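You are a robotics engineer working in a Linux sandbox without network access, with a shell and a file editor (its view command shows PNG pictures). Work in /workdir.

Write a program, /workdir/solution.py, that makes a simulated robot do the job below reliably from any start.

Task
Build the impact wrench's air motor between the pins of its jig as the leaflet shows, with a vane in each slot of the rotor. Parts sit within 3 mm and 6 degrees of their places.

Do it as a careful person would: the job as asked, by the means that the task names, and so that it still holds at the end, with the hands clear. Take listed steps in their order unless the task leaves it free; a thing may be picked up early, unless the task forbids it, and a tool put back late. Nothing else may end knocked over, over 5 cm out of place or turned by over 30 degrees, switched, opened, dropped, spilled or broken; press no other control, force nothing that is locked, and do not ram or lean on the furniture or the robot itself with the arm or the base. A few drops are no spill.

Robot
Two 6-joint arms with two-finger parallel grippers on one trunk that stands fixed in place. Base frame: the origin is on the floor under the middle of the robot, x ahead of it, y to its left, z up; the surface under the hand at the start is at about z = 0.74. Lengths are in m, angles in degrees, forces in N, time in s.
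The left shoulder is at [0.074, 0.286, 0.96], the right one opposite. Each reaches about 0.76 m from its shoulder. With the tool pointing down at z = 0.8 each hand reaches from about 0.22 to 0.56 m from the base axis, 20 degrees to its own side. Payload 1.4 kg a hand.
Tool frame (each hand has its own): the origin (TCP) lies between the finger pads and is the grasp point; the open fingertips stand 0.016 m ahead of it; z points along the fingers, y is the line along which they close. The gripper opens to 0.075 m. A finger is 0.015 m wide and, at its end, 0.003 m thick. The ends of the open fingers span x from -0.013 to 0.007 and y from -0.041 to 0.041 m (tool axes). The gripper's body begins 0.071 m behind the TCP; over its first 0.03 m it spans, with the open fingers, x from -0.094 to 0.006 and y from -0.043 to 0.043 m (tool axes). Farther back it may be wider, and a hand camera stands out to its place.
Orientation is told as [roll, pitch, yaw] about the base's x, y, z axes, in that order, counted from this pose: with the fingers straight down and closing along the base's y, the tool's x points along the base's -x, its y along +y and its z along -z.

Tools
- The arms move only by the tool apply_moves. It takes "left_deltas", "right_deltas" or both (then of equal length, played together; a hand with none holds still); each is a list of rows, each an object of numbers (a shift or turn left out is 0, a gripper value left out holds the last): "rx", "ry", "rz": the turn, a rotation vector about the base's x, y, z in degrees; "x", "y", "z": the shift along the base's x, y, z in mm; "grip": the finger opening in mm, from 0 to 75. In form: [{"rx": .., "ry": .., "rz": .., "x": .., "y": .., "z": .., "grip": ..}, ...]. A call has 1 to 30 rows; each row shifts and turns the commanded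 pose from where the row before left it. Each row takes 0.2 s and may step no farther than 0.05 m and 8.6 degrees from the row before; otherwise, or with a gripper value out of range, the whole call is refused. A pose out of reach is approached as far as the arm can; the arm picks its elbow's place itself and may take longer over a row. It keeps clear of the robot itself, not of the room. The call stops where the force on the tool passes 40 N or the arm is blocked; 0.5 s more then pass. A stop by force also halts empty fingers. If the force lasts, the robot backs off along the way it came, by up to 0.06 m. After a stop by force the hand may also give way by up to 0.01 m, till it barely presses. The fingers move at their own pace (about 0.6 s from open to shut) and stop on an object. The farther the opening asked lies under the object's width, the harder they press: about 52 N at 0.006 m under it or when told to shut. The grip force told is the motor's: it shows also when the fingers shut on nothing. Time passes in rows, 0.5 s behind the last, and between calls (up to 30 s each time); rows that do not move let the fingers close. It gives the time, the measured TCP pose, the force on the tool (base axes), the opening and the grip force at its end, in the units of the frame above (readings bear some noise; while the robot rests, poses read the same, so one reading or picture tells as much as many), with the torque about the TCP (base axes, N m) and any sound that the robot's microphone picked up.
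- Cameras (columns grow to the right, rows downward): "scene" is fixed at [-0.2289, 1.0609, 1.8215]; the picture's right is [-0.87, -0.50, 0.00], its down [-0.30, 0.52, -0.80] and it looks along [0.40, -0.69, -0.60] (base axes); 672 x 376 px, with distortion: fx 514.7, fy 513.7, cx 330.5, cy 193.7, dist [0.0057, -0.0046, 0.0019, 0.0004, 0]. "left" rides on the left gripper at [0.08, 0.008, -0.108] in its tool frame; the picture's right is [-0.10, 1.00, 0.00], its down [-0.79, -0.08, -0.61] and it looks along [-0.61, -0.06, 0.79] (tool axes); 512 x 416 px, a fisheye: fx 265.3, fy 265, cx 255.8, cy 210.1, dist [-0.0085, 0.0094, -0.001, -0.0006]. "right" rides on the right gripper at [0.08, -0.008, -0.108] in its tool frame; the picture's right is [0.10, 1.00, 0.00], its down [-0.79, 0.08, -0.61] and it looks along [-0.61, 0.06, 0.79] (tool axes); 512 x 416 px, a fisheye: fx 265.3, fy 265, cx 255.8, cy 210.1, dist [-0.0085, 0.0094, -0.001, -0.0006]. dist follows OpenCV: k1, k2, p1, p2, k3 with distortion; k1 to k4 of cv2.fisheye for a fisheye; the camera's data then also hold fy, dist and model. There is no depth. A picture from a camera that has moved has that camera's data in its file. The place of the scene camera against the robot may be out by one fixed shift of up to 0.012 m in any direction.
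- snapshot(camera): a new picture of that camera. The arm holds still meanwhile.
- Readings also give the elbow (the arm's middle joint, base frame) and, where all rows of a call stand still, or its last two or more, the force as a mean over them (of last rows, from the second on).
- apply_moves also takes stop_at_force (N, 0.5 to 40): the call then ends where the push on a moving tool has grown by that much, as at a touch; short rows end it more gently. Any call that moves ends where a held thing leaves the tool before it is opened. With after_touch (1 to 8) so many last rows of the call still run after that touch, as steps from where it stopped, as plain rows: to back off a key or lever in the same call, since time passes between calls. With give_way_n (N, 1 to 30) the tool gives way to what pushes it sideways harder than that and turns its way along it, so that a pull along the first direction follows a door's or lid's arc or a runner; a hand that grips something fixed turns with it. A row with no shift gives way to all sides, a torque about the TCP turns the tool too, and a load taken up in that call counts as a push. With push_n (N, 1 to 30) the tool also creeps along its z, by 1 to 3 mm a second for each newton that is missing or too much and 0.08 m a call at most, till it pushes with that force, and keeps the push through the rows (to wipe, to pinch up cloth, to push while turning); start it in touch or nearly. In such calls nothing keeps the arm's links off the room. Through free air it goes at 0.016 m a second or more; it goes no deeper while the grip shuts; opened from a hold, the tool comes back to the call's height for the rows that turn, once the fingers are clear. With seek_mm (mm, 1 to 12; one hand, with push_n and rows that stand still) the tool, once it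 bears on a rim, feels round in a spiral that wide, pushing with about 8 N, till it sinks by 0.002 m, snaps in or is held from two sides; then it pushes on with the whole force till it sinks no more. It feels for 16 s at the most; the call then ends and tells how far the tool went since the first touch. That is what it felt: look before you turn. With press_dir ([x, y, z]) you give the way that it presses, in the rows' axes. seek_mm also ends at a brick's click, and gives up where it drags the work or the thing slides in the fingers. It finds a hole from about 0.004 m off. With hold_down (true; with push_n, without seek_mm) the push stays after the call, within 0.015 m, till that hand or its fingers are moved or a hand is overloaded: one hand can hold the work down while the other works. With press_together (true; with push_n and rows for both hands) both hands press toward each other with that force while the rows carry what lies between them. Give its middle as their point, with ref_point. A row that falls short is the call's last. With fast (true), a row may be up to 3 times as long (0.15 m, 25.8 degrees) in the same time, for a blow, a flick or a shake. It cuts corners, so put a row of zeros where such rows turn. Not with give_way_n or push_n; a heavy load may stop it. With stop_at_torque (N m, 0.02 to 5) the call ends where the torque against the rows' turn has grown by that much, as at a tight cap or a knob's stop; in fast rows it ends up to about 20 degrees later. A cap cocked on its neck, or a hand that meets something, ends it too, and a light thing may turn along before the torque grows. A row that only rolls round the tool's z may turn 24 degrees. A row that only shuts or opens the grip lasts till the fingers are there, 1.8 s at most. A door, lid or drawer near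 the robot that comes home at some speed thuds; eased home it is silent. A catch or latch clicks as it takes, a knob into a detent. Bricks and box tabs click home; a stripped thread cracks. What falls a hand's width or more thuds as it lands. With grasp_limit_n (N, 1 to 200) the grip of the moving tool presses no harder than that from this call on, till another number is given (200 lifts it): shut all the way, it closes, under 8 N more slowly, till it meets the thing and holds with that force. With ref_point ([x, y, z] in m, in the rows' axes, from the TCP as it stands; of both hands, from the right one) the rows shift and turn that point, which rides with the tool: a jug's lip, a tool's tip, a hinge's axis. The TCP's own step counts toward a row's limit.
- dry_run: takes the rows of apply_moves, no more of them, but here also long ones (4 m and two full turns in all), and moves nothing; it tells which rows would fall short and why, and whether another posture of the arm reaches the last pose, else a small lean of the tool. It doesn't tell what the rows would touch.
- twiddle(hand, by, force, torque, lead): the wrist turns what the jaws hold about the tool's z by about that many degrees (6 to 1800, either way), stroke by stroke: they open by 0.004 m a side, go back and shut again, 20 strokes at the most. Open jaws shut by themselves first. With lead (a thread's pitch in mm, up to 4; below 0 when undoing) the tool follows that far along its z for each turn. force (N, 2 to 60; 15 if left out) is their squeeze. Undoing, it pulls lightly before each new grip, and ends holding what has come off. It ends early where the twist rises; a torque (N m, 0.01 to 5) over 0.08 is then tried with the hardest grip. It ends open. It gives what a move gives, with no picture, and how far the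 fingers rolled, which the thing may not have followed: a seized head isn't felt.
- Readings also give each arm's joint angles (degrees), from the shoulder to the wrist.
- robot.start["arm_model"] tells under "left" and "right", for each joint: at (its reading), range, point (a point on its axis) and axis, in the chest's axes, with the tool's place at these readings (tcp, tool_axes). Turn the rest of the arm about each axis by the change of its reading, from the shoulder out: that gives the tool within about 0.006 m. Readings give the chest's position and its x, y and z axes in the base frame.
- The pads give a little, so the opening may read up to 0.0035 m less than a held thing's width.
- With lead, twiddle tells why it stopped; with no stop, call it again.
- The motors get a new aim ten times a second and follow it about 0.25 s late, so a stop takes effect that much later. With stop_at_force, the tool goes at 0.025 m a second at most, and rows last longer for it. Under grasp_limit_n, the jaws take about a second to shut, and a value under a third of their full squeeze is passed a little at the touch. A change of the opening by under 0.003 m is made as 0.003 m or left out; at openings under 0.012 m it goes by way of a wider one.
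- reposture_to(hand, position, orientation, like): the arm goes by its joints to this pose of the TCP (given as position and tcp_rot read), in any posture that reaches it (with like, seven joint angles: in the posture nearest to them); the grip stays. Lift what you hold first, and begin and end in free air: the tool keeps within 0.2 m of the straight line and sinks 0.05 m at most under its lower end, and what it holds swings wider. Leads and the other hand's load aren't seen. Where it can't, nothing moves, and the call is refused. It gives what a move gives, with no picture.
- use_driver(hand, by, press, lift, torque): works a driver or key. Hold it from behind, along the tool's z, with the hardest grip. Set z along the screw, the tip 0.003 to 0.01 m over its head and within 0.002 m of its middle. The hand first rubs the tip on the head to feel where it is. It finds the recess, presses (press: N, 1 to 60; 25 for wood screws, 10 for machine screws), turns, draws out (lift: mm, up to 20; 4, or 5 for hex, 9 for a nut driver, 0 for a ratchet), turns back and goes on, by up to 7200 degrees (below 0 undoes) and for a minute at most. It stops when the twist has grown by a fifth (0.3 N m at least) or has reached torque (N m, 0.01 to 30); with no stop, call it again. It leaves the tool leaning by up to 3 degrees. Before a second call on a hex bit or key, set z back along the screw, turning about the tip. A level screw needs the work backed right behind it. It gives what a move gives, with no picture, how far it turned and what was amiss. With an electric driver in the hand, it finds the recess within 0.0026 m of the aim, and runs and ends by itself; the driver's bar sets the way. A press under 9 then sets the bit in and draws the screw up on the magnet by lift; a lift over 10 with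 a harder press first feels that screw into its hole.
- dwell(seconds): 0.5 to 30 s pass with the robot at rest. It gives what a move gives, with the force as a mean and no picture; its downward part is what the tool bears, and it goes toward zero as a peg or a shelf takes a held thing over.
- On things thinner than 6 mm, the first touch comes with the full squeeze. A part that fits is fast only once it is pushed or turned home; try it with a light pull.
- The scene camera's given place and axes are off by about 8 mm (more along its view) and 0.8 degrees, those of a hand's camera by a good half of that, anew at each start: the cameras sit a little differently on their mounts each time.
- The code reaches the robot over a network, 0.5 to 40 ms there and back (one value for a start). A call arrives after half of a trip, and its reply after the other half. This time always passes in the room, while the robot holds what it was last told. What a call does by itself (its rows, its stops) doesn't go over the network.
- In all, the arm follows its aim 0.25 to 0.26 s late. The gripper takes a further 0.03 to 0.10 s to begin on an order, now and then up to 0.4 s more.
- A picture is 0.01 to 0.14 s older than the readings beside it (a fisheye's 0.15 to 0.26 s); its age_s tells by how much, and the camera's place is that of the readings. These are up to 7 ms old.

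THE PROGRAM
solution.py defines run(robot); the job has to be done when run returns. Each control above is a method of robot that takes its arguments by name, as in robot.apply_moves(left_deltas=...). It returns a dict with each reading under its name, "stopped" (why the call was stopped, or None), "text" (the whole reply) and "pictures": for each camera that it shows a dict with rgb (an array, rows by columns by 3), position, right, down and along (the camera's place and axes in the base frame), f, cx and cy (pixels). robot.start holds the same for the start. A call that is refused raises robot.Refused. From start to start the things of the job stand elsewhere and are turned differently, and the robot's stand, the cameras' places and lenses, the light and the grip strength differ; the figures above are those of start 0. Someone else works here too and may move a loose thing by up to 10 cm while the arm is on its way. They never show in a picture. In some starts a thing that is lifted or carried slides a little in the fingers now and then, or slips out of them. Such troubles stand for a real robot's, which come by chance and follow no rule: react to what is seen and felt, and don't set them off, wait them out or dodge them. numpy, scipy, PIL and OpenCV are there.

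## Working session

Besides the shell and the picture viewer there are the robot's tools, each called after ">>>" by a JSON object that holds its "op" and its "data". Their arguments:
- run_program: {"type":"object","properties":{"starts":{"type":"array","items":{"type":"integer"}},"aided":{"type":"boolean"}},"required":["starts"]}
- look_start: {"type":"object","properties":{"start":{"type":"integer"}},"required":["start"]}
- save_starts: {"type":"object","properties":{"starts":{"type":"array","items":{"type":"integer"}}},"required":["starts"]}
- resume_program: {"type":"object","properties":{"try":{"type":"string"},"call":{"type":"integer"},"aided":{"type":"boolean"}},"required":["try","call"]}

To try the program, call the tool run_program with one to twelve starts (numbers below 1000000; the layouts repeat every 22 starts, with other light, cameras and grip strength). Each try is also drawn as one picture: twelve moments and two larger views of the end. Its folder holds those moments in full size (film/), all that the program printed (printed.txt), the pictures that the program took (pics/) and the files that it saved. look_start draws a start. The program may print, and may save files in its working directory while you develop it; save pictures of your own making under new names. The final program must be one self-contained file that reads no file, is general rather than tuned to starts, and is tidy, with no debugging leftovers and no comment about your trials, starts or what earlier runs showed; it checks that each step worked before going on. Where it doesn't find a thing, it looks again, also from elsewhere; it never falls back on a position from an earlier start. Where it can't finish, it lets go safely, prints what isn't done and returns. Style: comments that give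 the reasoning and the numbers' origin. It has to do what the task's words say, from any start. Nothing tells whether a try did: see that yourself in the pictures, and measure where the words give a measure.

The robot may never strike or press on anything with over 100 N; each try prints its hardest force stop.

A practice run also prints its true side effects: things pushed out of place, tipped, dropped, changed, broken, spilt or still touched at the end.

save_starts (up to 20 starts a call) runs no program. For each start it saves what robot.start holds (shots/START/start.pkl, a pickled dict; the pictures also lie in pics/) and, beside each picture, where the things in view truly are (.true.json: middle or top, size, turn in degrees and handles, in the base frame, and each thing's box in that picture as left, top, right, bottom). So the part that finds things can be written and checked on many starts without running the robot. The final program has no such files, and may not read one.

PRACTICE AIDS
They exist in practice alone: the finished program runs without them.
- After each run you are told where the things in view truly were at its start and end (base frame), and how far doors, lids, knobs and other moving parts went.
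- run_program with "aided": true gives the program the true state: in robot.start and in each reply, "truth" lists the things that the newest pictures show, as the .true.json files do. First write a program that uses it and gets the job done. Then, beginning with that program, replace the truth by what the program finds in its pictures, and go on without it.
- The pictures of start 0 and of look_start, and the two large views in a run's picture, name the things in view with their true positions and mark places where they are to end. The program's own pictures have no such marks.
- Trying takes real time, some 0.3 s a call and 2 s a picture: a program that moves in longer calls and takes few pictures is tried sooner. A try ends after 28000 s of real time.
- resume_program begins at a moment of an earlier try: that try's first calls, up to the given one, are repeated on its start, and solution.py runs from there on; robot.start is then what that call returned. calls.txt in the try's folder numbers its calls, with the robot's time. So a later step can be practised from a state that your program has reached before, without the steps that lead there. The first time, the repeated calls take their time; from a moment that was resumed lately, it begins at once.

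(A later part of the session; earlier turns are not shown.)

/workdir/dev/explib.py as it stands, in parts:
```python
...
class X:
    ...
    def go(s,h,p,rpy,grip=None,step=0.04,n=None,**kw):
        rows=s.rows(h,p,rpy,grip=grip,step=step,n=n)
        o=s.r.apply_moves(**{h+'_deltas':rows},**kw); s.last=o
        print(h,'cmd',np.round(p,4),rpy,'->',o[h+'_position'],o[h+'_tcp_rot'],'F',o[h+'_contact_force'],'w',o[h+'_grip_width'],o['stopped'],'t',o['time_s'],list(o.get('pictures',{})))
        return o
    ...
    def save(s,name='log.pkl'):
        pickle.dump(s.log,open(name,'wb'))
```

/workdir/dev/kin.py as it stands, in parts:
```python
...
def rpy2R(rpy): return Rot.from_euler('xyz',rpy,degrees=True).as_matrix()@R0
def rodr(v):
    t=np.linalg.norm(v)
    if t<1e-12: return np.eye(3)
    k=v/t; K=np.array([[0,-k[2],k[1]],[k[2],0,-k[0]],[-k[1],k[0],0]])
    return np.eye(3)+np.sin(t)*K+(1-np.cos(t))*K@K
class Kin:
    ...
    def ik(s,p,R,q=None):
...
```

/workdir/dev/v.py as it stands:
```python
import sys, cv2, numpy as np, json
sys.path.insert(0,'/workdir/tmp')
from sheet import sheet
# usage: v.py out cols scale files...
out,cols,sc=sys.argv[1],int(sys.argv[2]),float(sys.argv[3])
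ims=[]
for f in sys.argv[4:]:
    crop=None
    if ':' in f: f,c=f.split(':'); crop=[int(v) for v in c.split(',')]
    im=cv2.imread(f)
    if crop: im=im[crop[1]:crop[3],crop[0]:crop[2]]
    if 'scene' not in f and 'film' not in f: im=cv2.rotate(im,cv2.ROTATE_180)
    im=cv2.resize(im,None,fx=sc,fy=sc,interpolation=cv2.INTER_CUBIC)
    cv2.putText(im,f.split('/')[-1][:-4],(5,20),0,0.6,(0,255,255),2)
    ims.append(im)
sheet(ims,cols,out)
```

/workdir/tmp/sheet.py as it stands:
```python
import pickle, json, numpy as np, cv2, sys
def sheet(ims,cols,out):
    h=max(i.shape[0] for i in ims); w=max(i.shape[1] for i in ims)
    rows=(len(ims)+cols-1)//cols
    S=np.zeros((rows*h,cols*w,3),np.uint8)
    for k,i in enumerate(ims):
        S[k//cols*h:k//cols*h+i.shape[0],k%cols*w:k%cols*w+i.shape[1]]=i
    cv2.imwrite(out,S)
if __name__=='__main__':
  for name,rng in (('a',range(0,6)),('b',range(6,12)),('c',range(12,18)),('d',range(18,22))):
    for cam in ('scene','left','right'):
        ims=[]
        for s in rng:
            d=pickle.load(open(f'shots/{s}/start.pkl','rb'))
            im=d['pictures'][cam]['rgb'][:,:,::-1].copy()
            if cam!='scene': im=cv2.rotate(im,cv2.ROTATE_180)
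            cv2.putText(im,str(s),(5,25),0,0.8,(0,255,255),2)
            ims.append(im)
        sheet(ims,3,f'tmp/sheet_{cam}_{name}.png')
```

View /workdir/tmp/a.png

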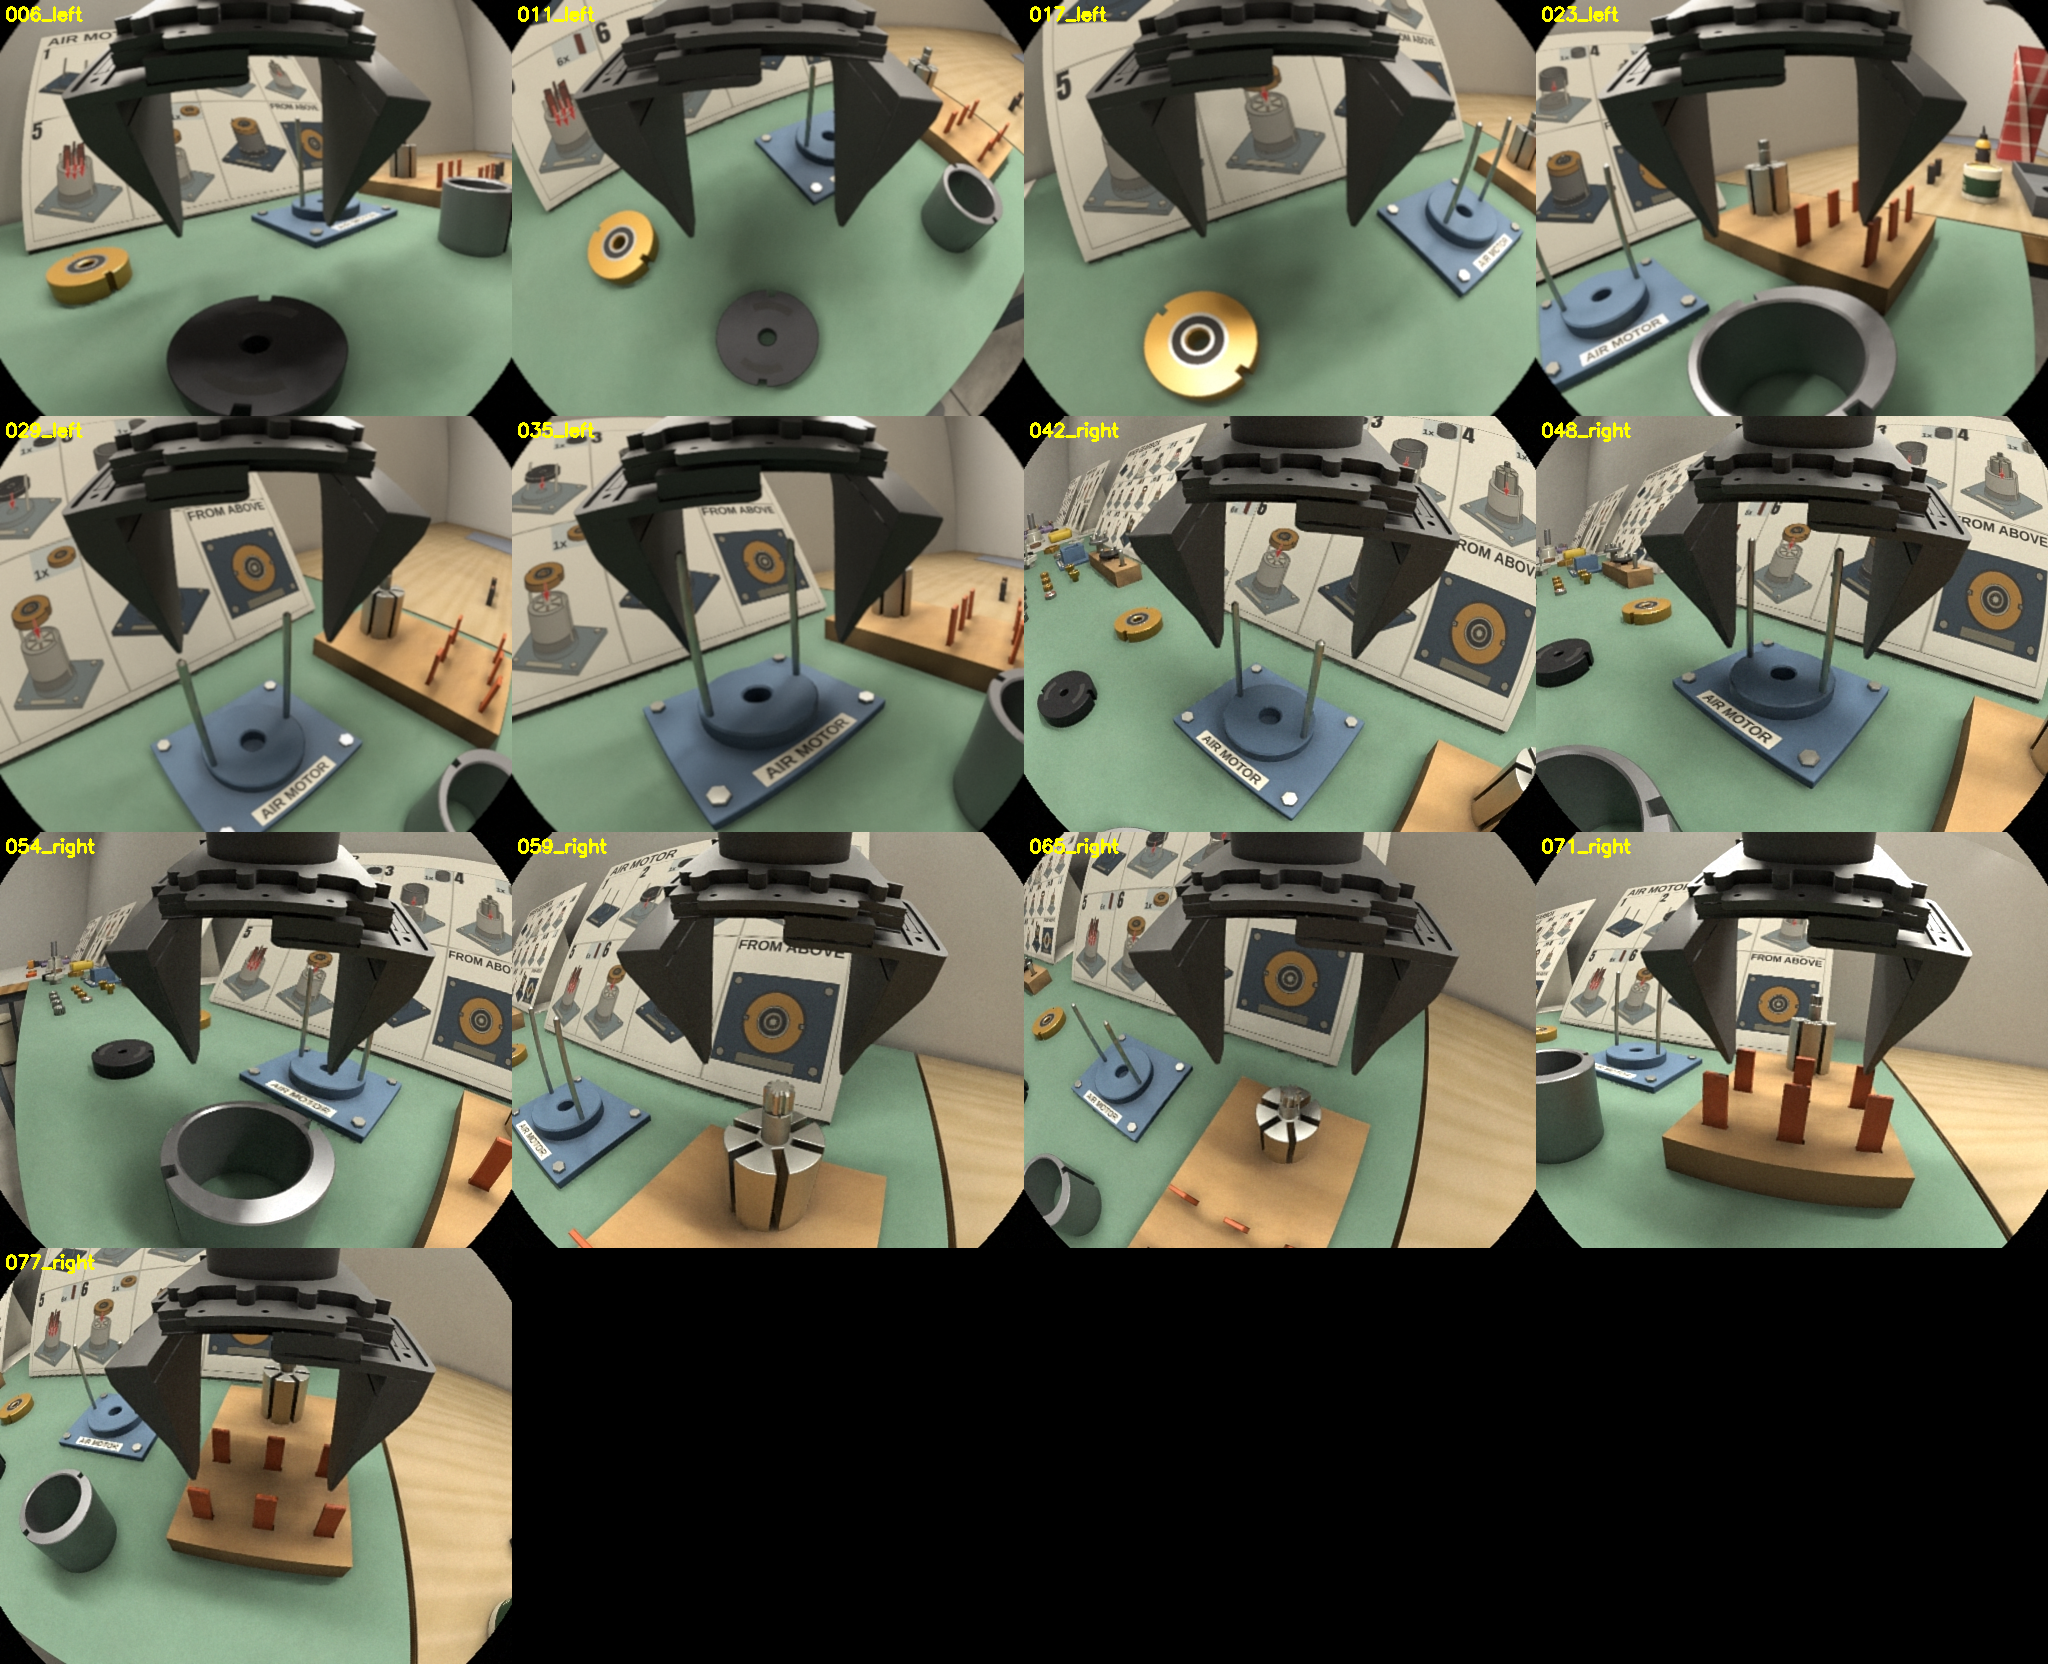

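View /workdir/tmp/sheet_right_c.png

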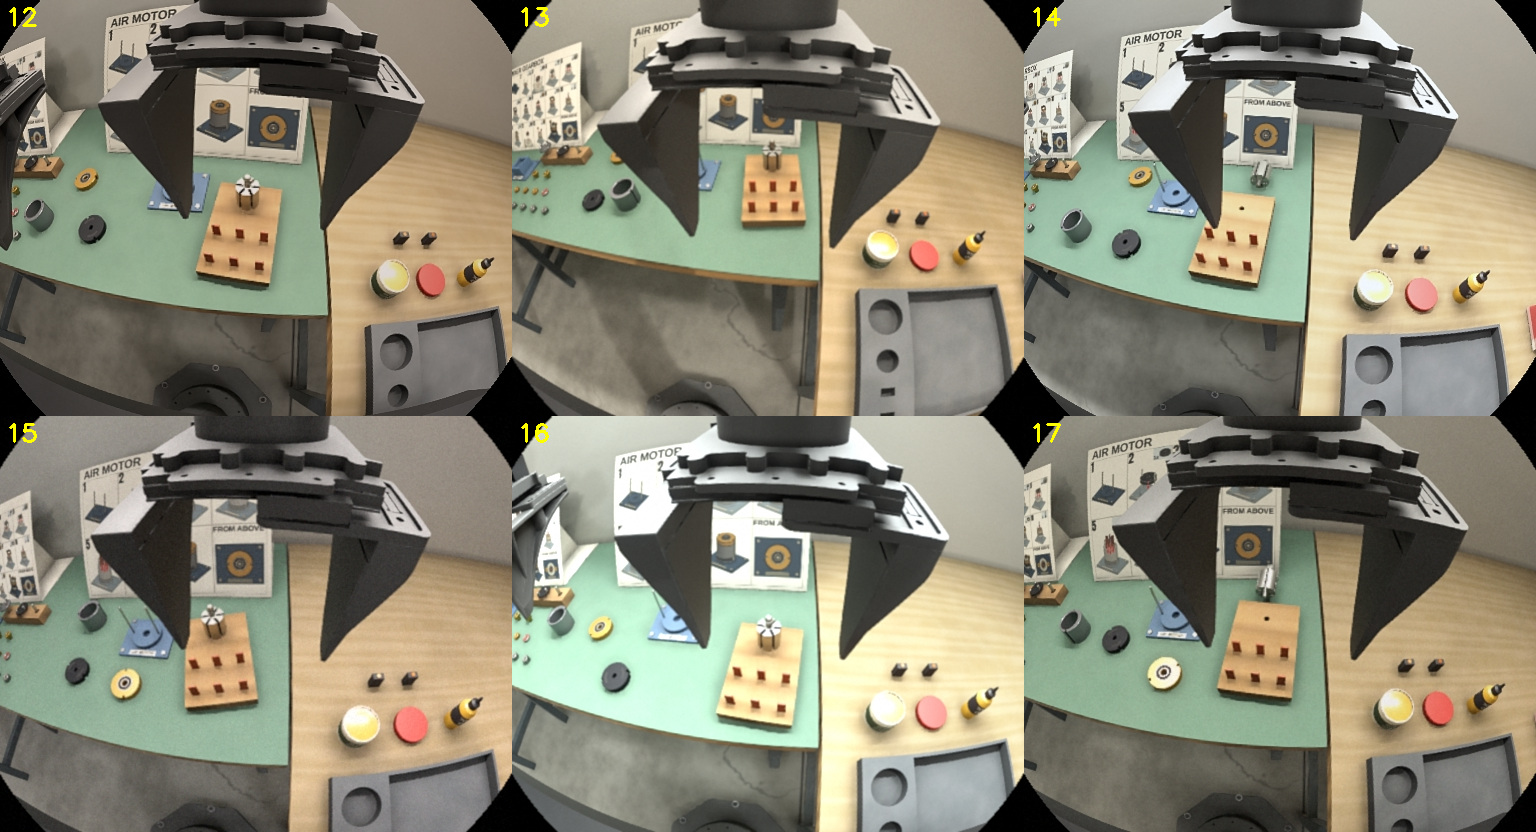

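View /workdir/tmp/sheet_left_b.png

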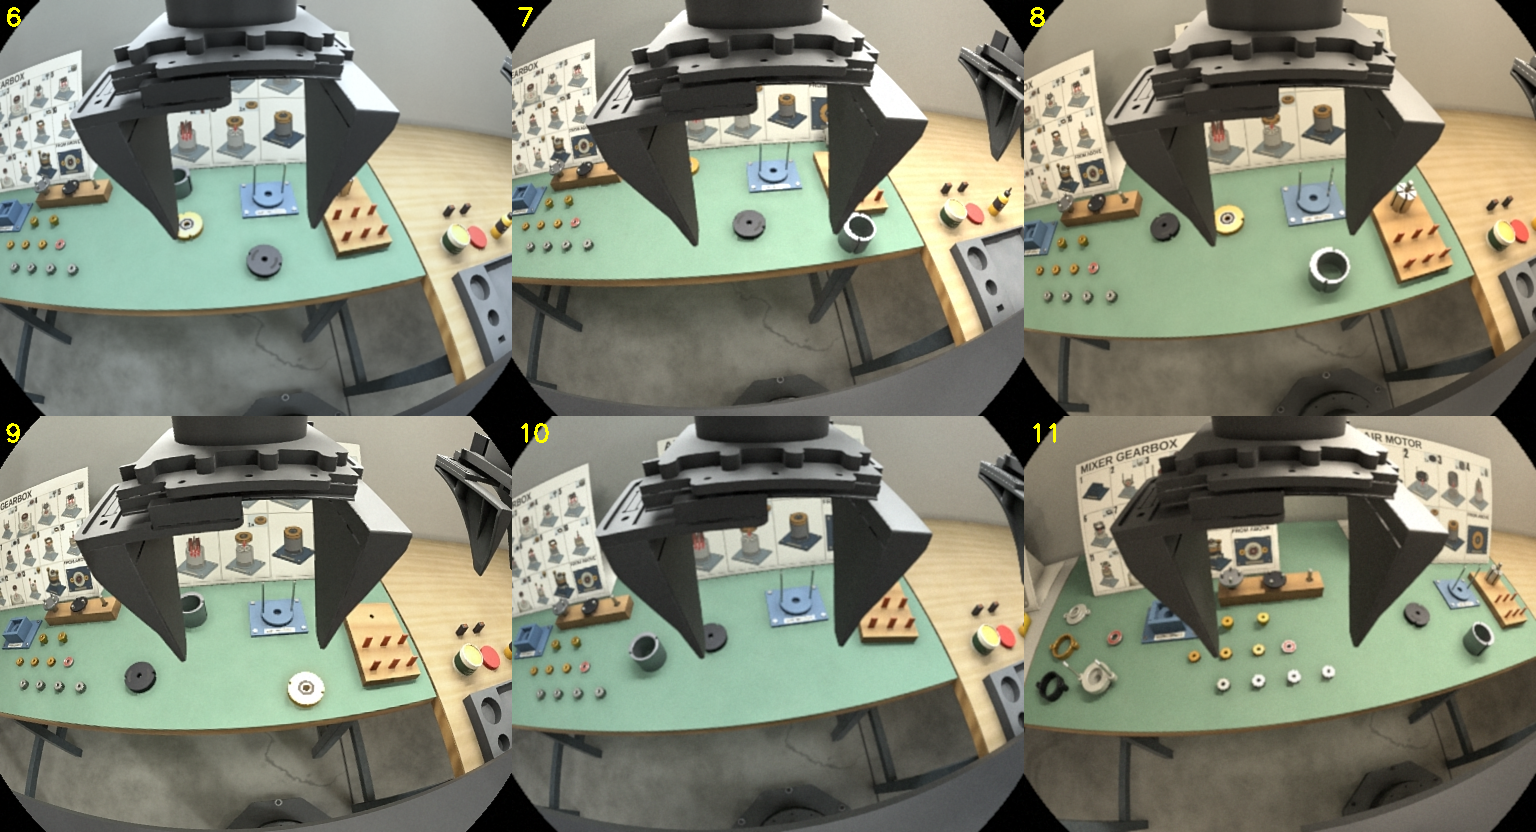

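```bash
cd /workdir; P=runs/005_start0/pics; python3 dev/v.py tmp/a.png 3 2.8 $P/048_right.png:140,40,390,300 $P/042_right.png:150,0,400,250 $P/059_right.png:130,0,380,200 $P/054_right.png:170,0,420,200 $P/071_right.png:130,30,400,260 $P/006_left.png:130,0,380,150
```

```text
(no output)
```

View /workdir/tmp/a.png

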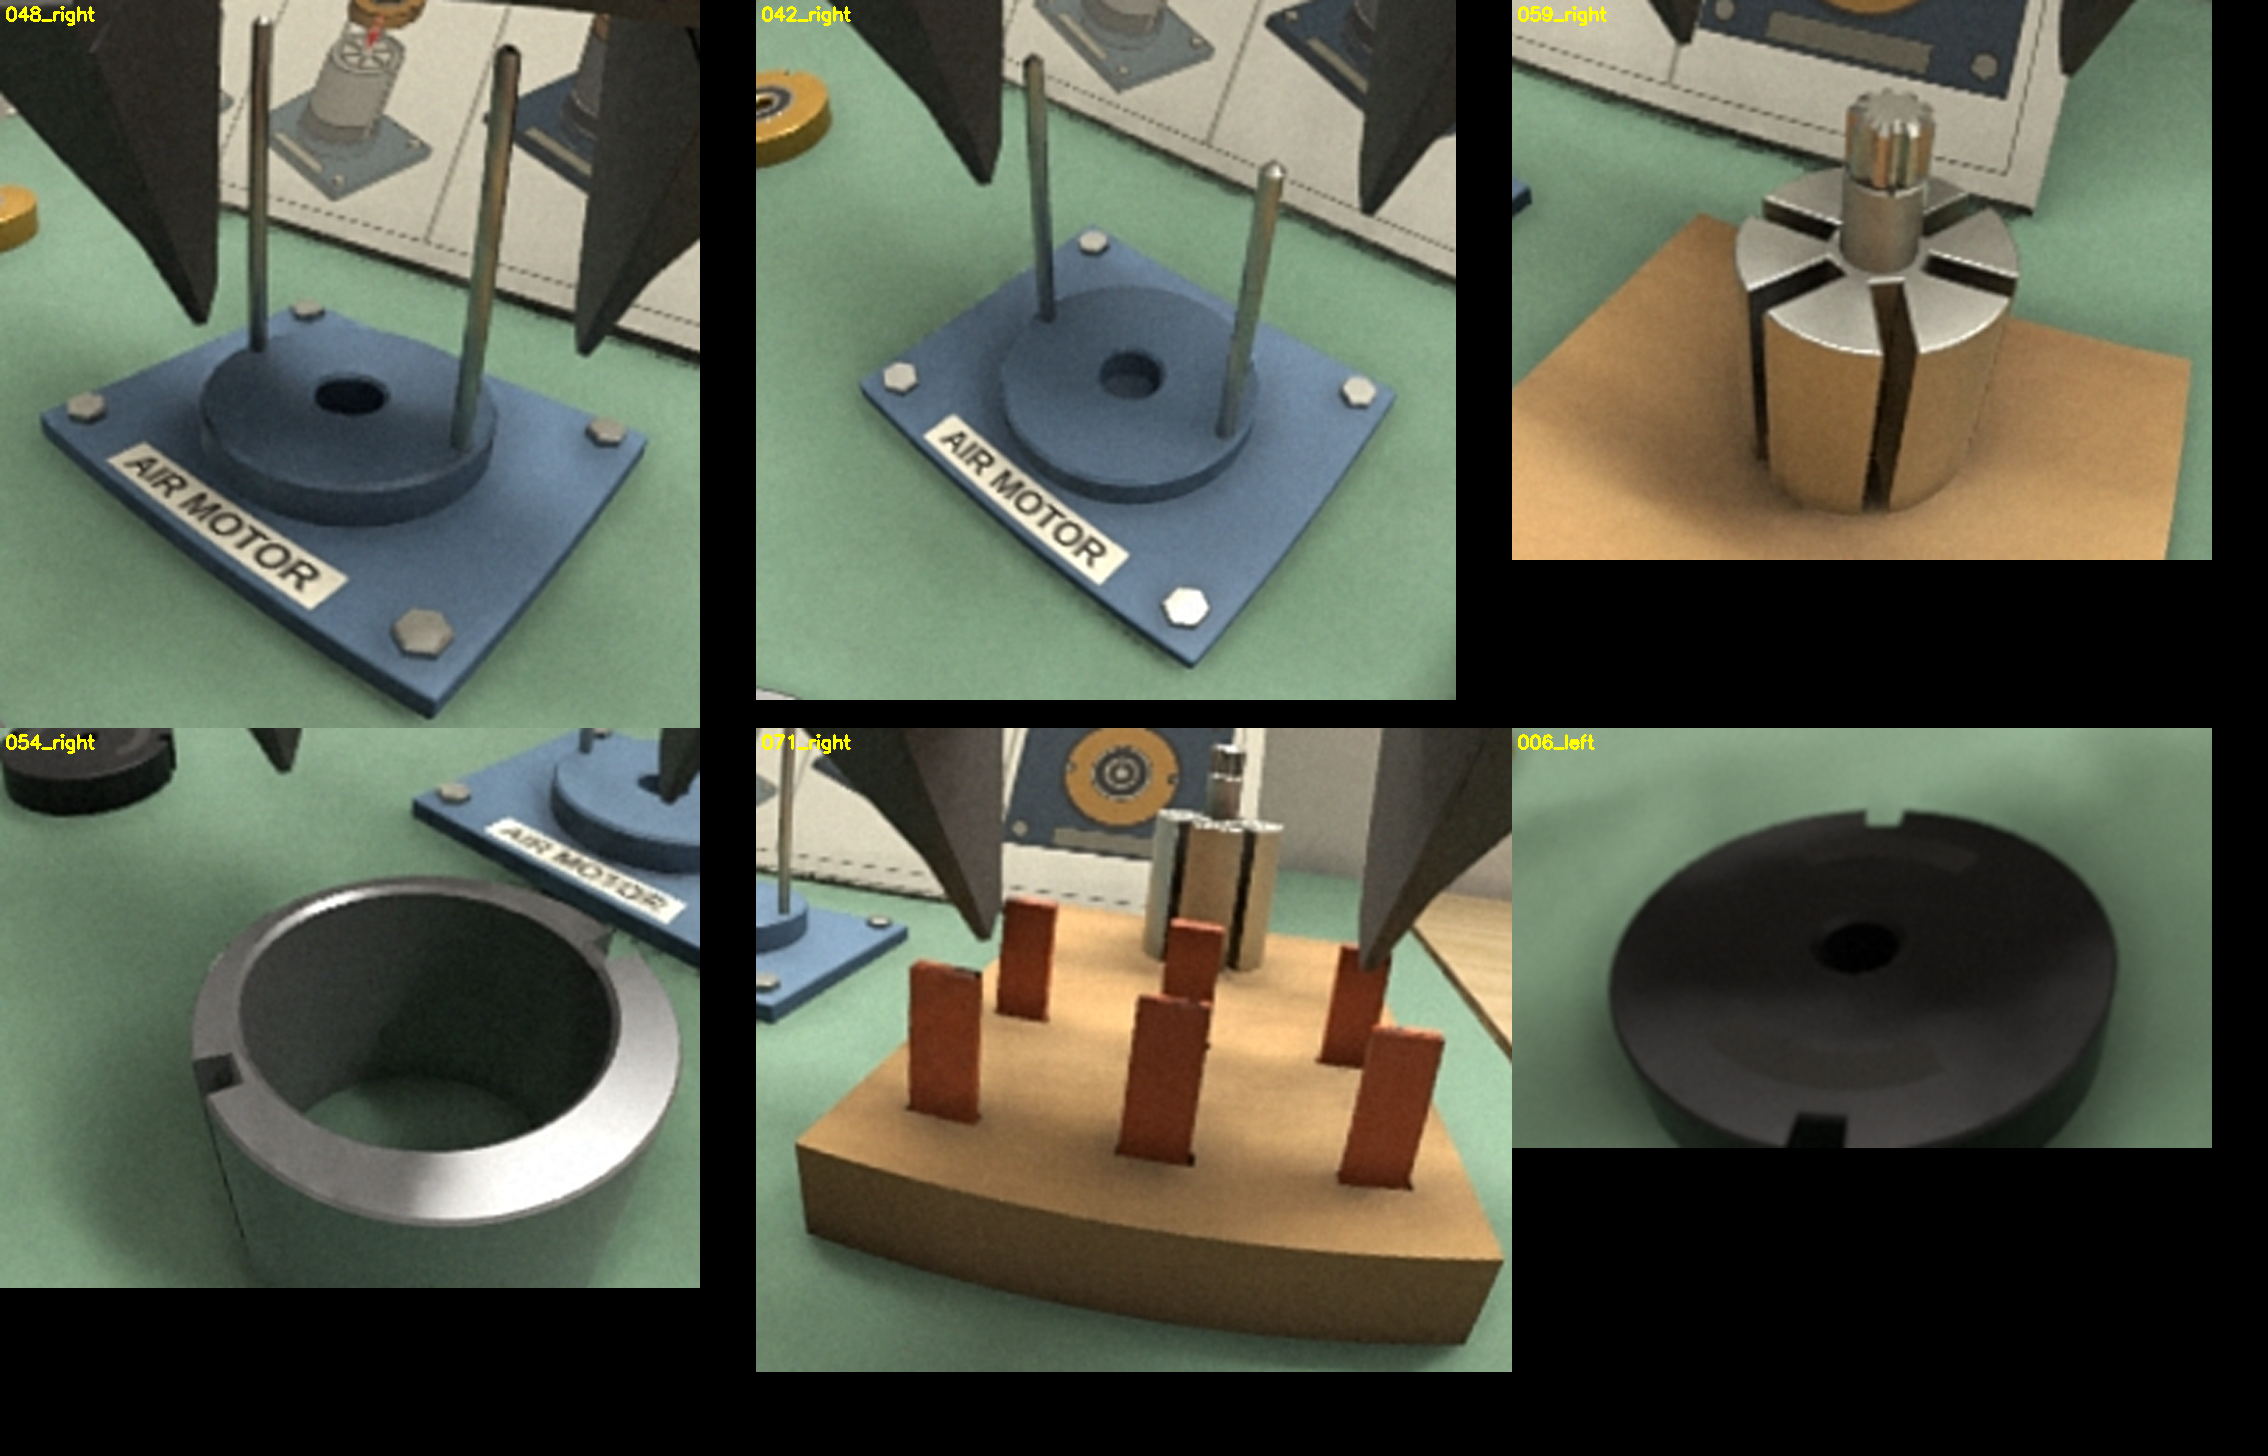

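```bash
cd /workdir
cat > tmp/jig0.py <<'E'
import sys; sys.path.insert(0,'dev')
from kin import *
import pickle
from scipy.optimize import least_squares
log=pickle.load(open('runs/005_start0/log.pkl','rb'))
pics=[o['pictures'][c] for t,c,o in log]
def proj(pic,Pc):
    r=np.hypot(Pc[:,0],Pc[:,1]); th=np.arctan2(r,Pc[:,2]); k=pic['dist']
    d=th*(1+k[0]*th**2+k[1]*th**4+k[2]*th**6+k[3]*th**8)/r
    return np.c_[pic['f']*d*Pc[:,0]+pic['cx'],pic['fy']*d*Pc[:,1]+pic['cy']]
A=np.array([(85,407),(306,309),(604,431),(422,631),(351,393),(258,349),(461,447),(262,17),(509,45),(42,412),(np.nan,np.nan),(646,438),(433,703),(43,432),(431,718),(142,443),(348,573),(313,609),(108,465)])
A=np.c_[390-A[:,0]/2.8-.5,300-A[:,1]/2.8-.5]
B=np.array([(900,377),(1093,241),(1358,391),(1186,606),(1132,374),(1047,319),(1225,434),(1033,55),(1273,162),(861,383),(1093,226),(1395,393),(1192,662),(np.nan,np.nan),(np.nan,np.nan),(951,414),(1128,551),(1105,585),(924,438)])
B=np.c_[400-(B[:,0]-756)/2.8-.5,250-B[:,1]/2.8-.5]
def model(d):
    sx,sy,sz,bx,by,bz,hz,tz,lx0,lx1,ly,cx=d; py=.025
    return np.array([(cx-sx,sy,sz),(cx+sx,sy,sz),(cx+sx,-sy,sz),(cx-sx,-sy,sz),(0,0,hz),(0,py,hz),(0,-py,hz),(0,py,tz),(0,-py,tz),(cx-bx,by,bz),(cx+bx,by,bz),(cx+bx,-by,bz),(cx-bx,-by,bz),(cx-bx,by,0),(cx-bx,-by,0),(lx0,ly,bz),(lx0,-ly,bz),(lx1,-ly,bz),(lx1,ly,bz)])
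def res(x):
    out=[]
    for k,(pic,U) in enumerate(((pics[7],A),(pics[6],B))):
        Rc=rodr(x[6*k:6*k+3])@np.c_[pic['right'],pic['down'],pic['along']]; pc=pic['position']+x[6*k+3:6*k+6]
        out.append(np.nan_to_num(proj(pic,(model(x[12:])+[0.505,0,0.74]-pc)@Rc)-U).ravel())
    return np.concatenate(out)
r=least_squares(res,np.r_[np.zeros(12),.035,.04,.006,.04,.048,.004,.01,.08,-.03,-.04,.025,0],x_scale=0.01)
print(np.round(r.x[12:]*1000,1),np.degrees(r.x[[0,1,2,6,7,8]]).round(1),(r.x[[3,4,5,9,10,11]]*1000).round(1),np.std(r.fun))
E
python3 tmp/jig0.py
```

```text
[ 33.   40.9   7.2  40.3  48.3   4.7  14.   81.7 -30.2 -38.8  25.3  -0.5] [-2.7  2.4 -0.8 -2.6  2.4 -0.6] [ 6.  -7.2 -2.   6.  -6.9 -1.8] 0.5658594912686173
```

```bash
cd /workdir; cat > dev/zoom.py <<'E'
import sys, cv2, numpy as np
# zoom.py out scale gamma file:x0,y0,x1,y1 ...   (not rotated; ticks give the pixel numbers)
sys.path.insert(0,'/workdir/tmp')
from sheet import sheet
def zoom(im,c,sc,g=1):
    im=im[c[1]:c[3],c[0]:c[2]]
    im=(255*(im/255.)**g).astype(np.uint8)
    im=cv2.resize(im,None,fx=sc,fy=sc,interpolation=cv2.INTER_CUBIC)
    for u in range((c[0]+19)//20*20,c[2],20):
        X=int((u-c[0]+.5)*sc); cv2.line(im,(X,0),(X,8),(0,0,255),1); cv2.putText(im,str(u),(X-12,20),0,.4,(0,0,255),1)
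    for v in range((c[1]+19)//20*20,c[3],20):
        Y=int((v-c[1]+.5)*sc); cv2.line(im,(0,Y),(8,Y),(0,0,255),1); cv2.putText(im,str(v),(10,Y+4),0,.4,(0,0,255),1)
    return im
if __name__=='__main__':
    ims=[]
    for a in sys.argv[4:]:
        f,c=a.split(':'); ims.append(zoom(cv2.imread(f),[int(v) for v in c.split(',')],float(sys.argv[2]),float(sys.argv[3])))
    sheet(ims,1,sys.argv[1])
E
python3 dev/zoom.py tmp/a.png 3 0.5 runs/005_start0/pics/065_right.png:60,160,420,416 runs/004_start0/pics/036_right.png:60,160,420,416
```

```text
(no output)
```

View /workdir/tmp/a.png

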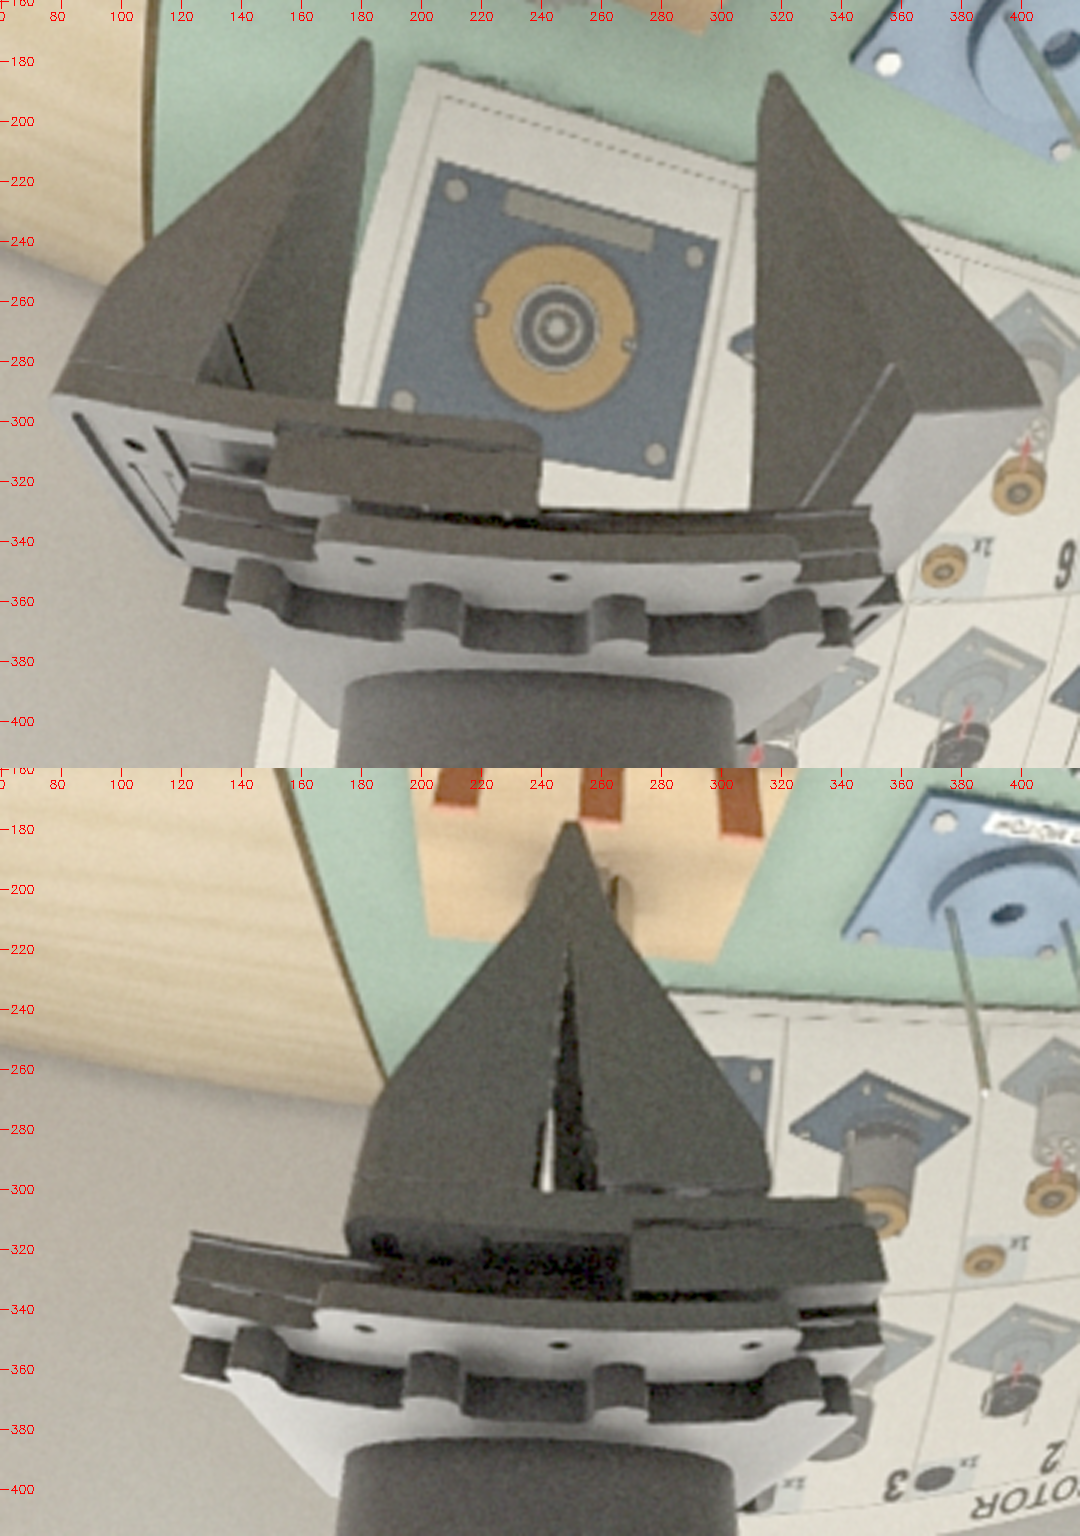

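```bash
cd /workdir; cat > dev/exp3.py <<'E'
SH={'left':np.array([0.06,0.3]),'right':np.array([0.06,-0.3])}
def run(robot):
    x=X(robot)
    K={h:Kin(robot.start['arm_model'][h]) for h in SH}
    def snap(h,tag):
        o=robot.dwell(seconds=0.5); s=robot.snapshot(camera=h); x.log.append((tag,h,s,o,x.cmd[h]))
    def pose(h,t,dist,ang,pitch,dyaw=0,roll=0):
        t=np.array(t); d=t[:2]-SH[h]; yaw=np.degrees(np.arctan2(d[1],d[0]))+dyaw
        a=np.radians(ang); loc=np.array([0.08-dist*np.sin(a),0.008*(1 if h=='left' else -1),-0.108+dist*np.cos(a)])
        rpy=[roll,pitch,round(float(yaw),1)]; R=rpy2R(rpy); return t-R@loc,rpy
    jig=[0.5,0.005,0.755]
    for h,o,sg in (('right','left',1),('left','right',-1)):
        x.go(o,[0.25,0.42*sg,1.0],[0,0,20*sg])
        x.go(h,[0.42,-0.1*sg,0.95],[0,-20,30*sg])
        p,rpy=pose(h,jig,0.2,22,-25)
        for g in (75,50,25,10,0,75):
            x.go(h,p,rpy,grip=g); snap(h,'grip')
        if h=='right':
          yaw=np.radians(rpy[2])
          for ax in ([-np.sin(yaw),np.cos(yaw),0],[np.cos(yaw),np.sin(yaw),0],[0,0,1]):
            for d in (4,8,7,6,5,4,2,0,1,2,0):
                x.go(h,p+np.array(ax)*d/1000,rpy); snap(h,'small')
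        for dist,ang,pitch,dyaw,roll in ((0.2,22,-25,25,0),(0.2,22,-25,-25,0),(0.2,22,-40,0,0),(0.2,10,-18,0,0),(0.28,10,-25,0,0),(0.28,10,-25,40,0),(0.28,10,-25,-40,0),(0.2,22,-28,0,12),(0.2,22,-28,0,-12),(0.25,0,-35,0,0),(0.2,22,-25,0,0)):
            p,rpy=pose(h,jig,dist,ang,pitch,dyaw,roll)
            if K[h].ik(p,rpy2R(rpy))[1]>1e-3 or p[2]<0.845: print('skip',p,rpy); continue
            x.go(h,p,rpy); snap(h,'big')
    # each camera looks at the other hand's fingers from the side
    x.go('left',[0.33,0.16,0.95],[0,-45,-90]); x.go('right',[0.33,-0.08,0.93],[0,0,0],grip=30); snap('left','side'); 
    x.go('right',[0.33,-0.16,0.95],[0,-45,90],grip=75); x.go('left',[0.33,0.08,0.93],[0,0,0],grip=30); snap('right','side')
    x.save()
E
cat dev/explib.py dev/kin.py dev/exp3.py > solution.py
```

```text
(no output)
```

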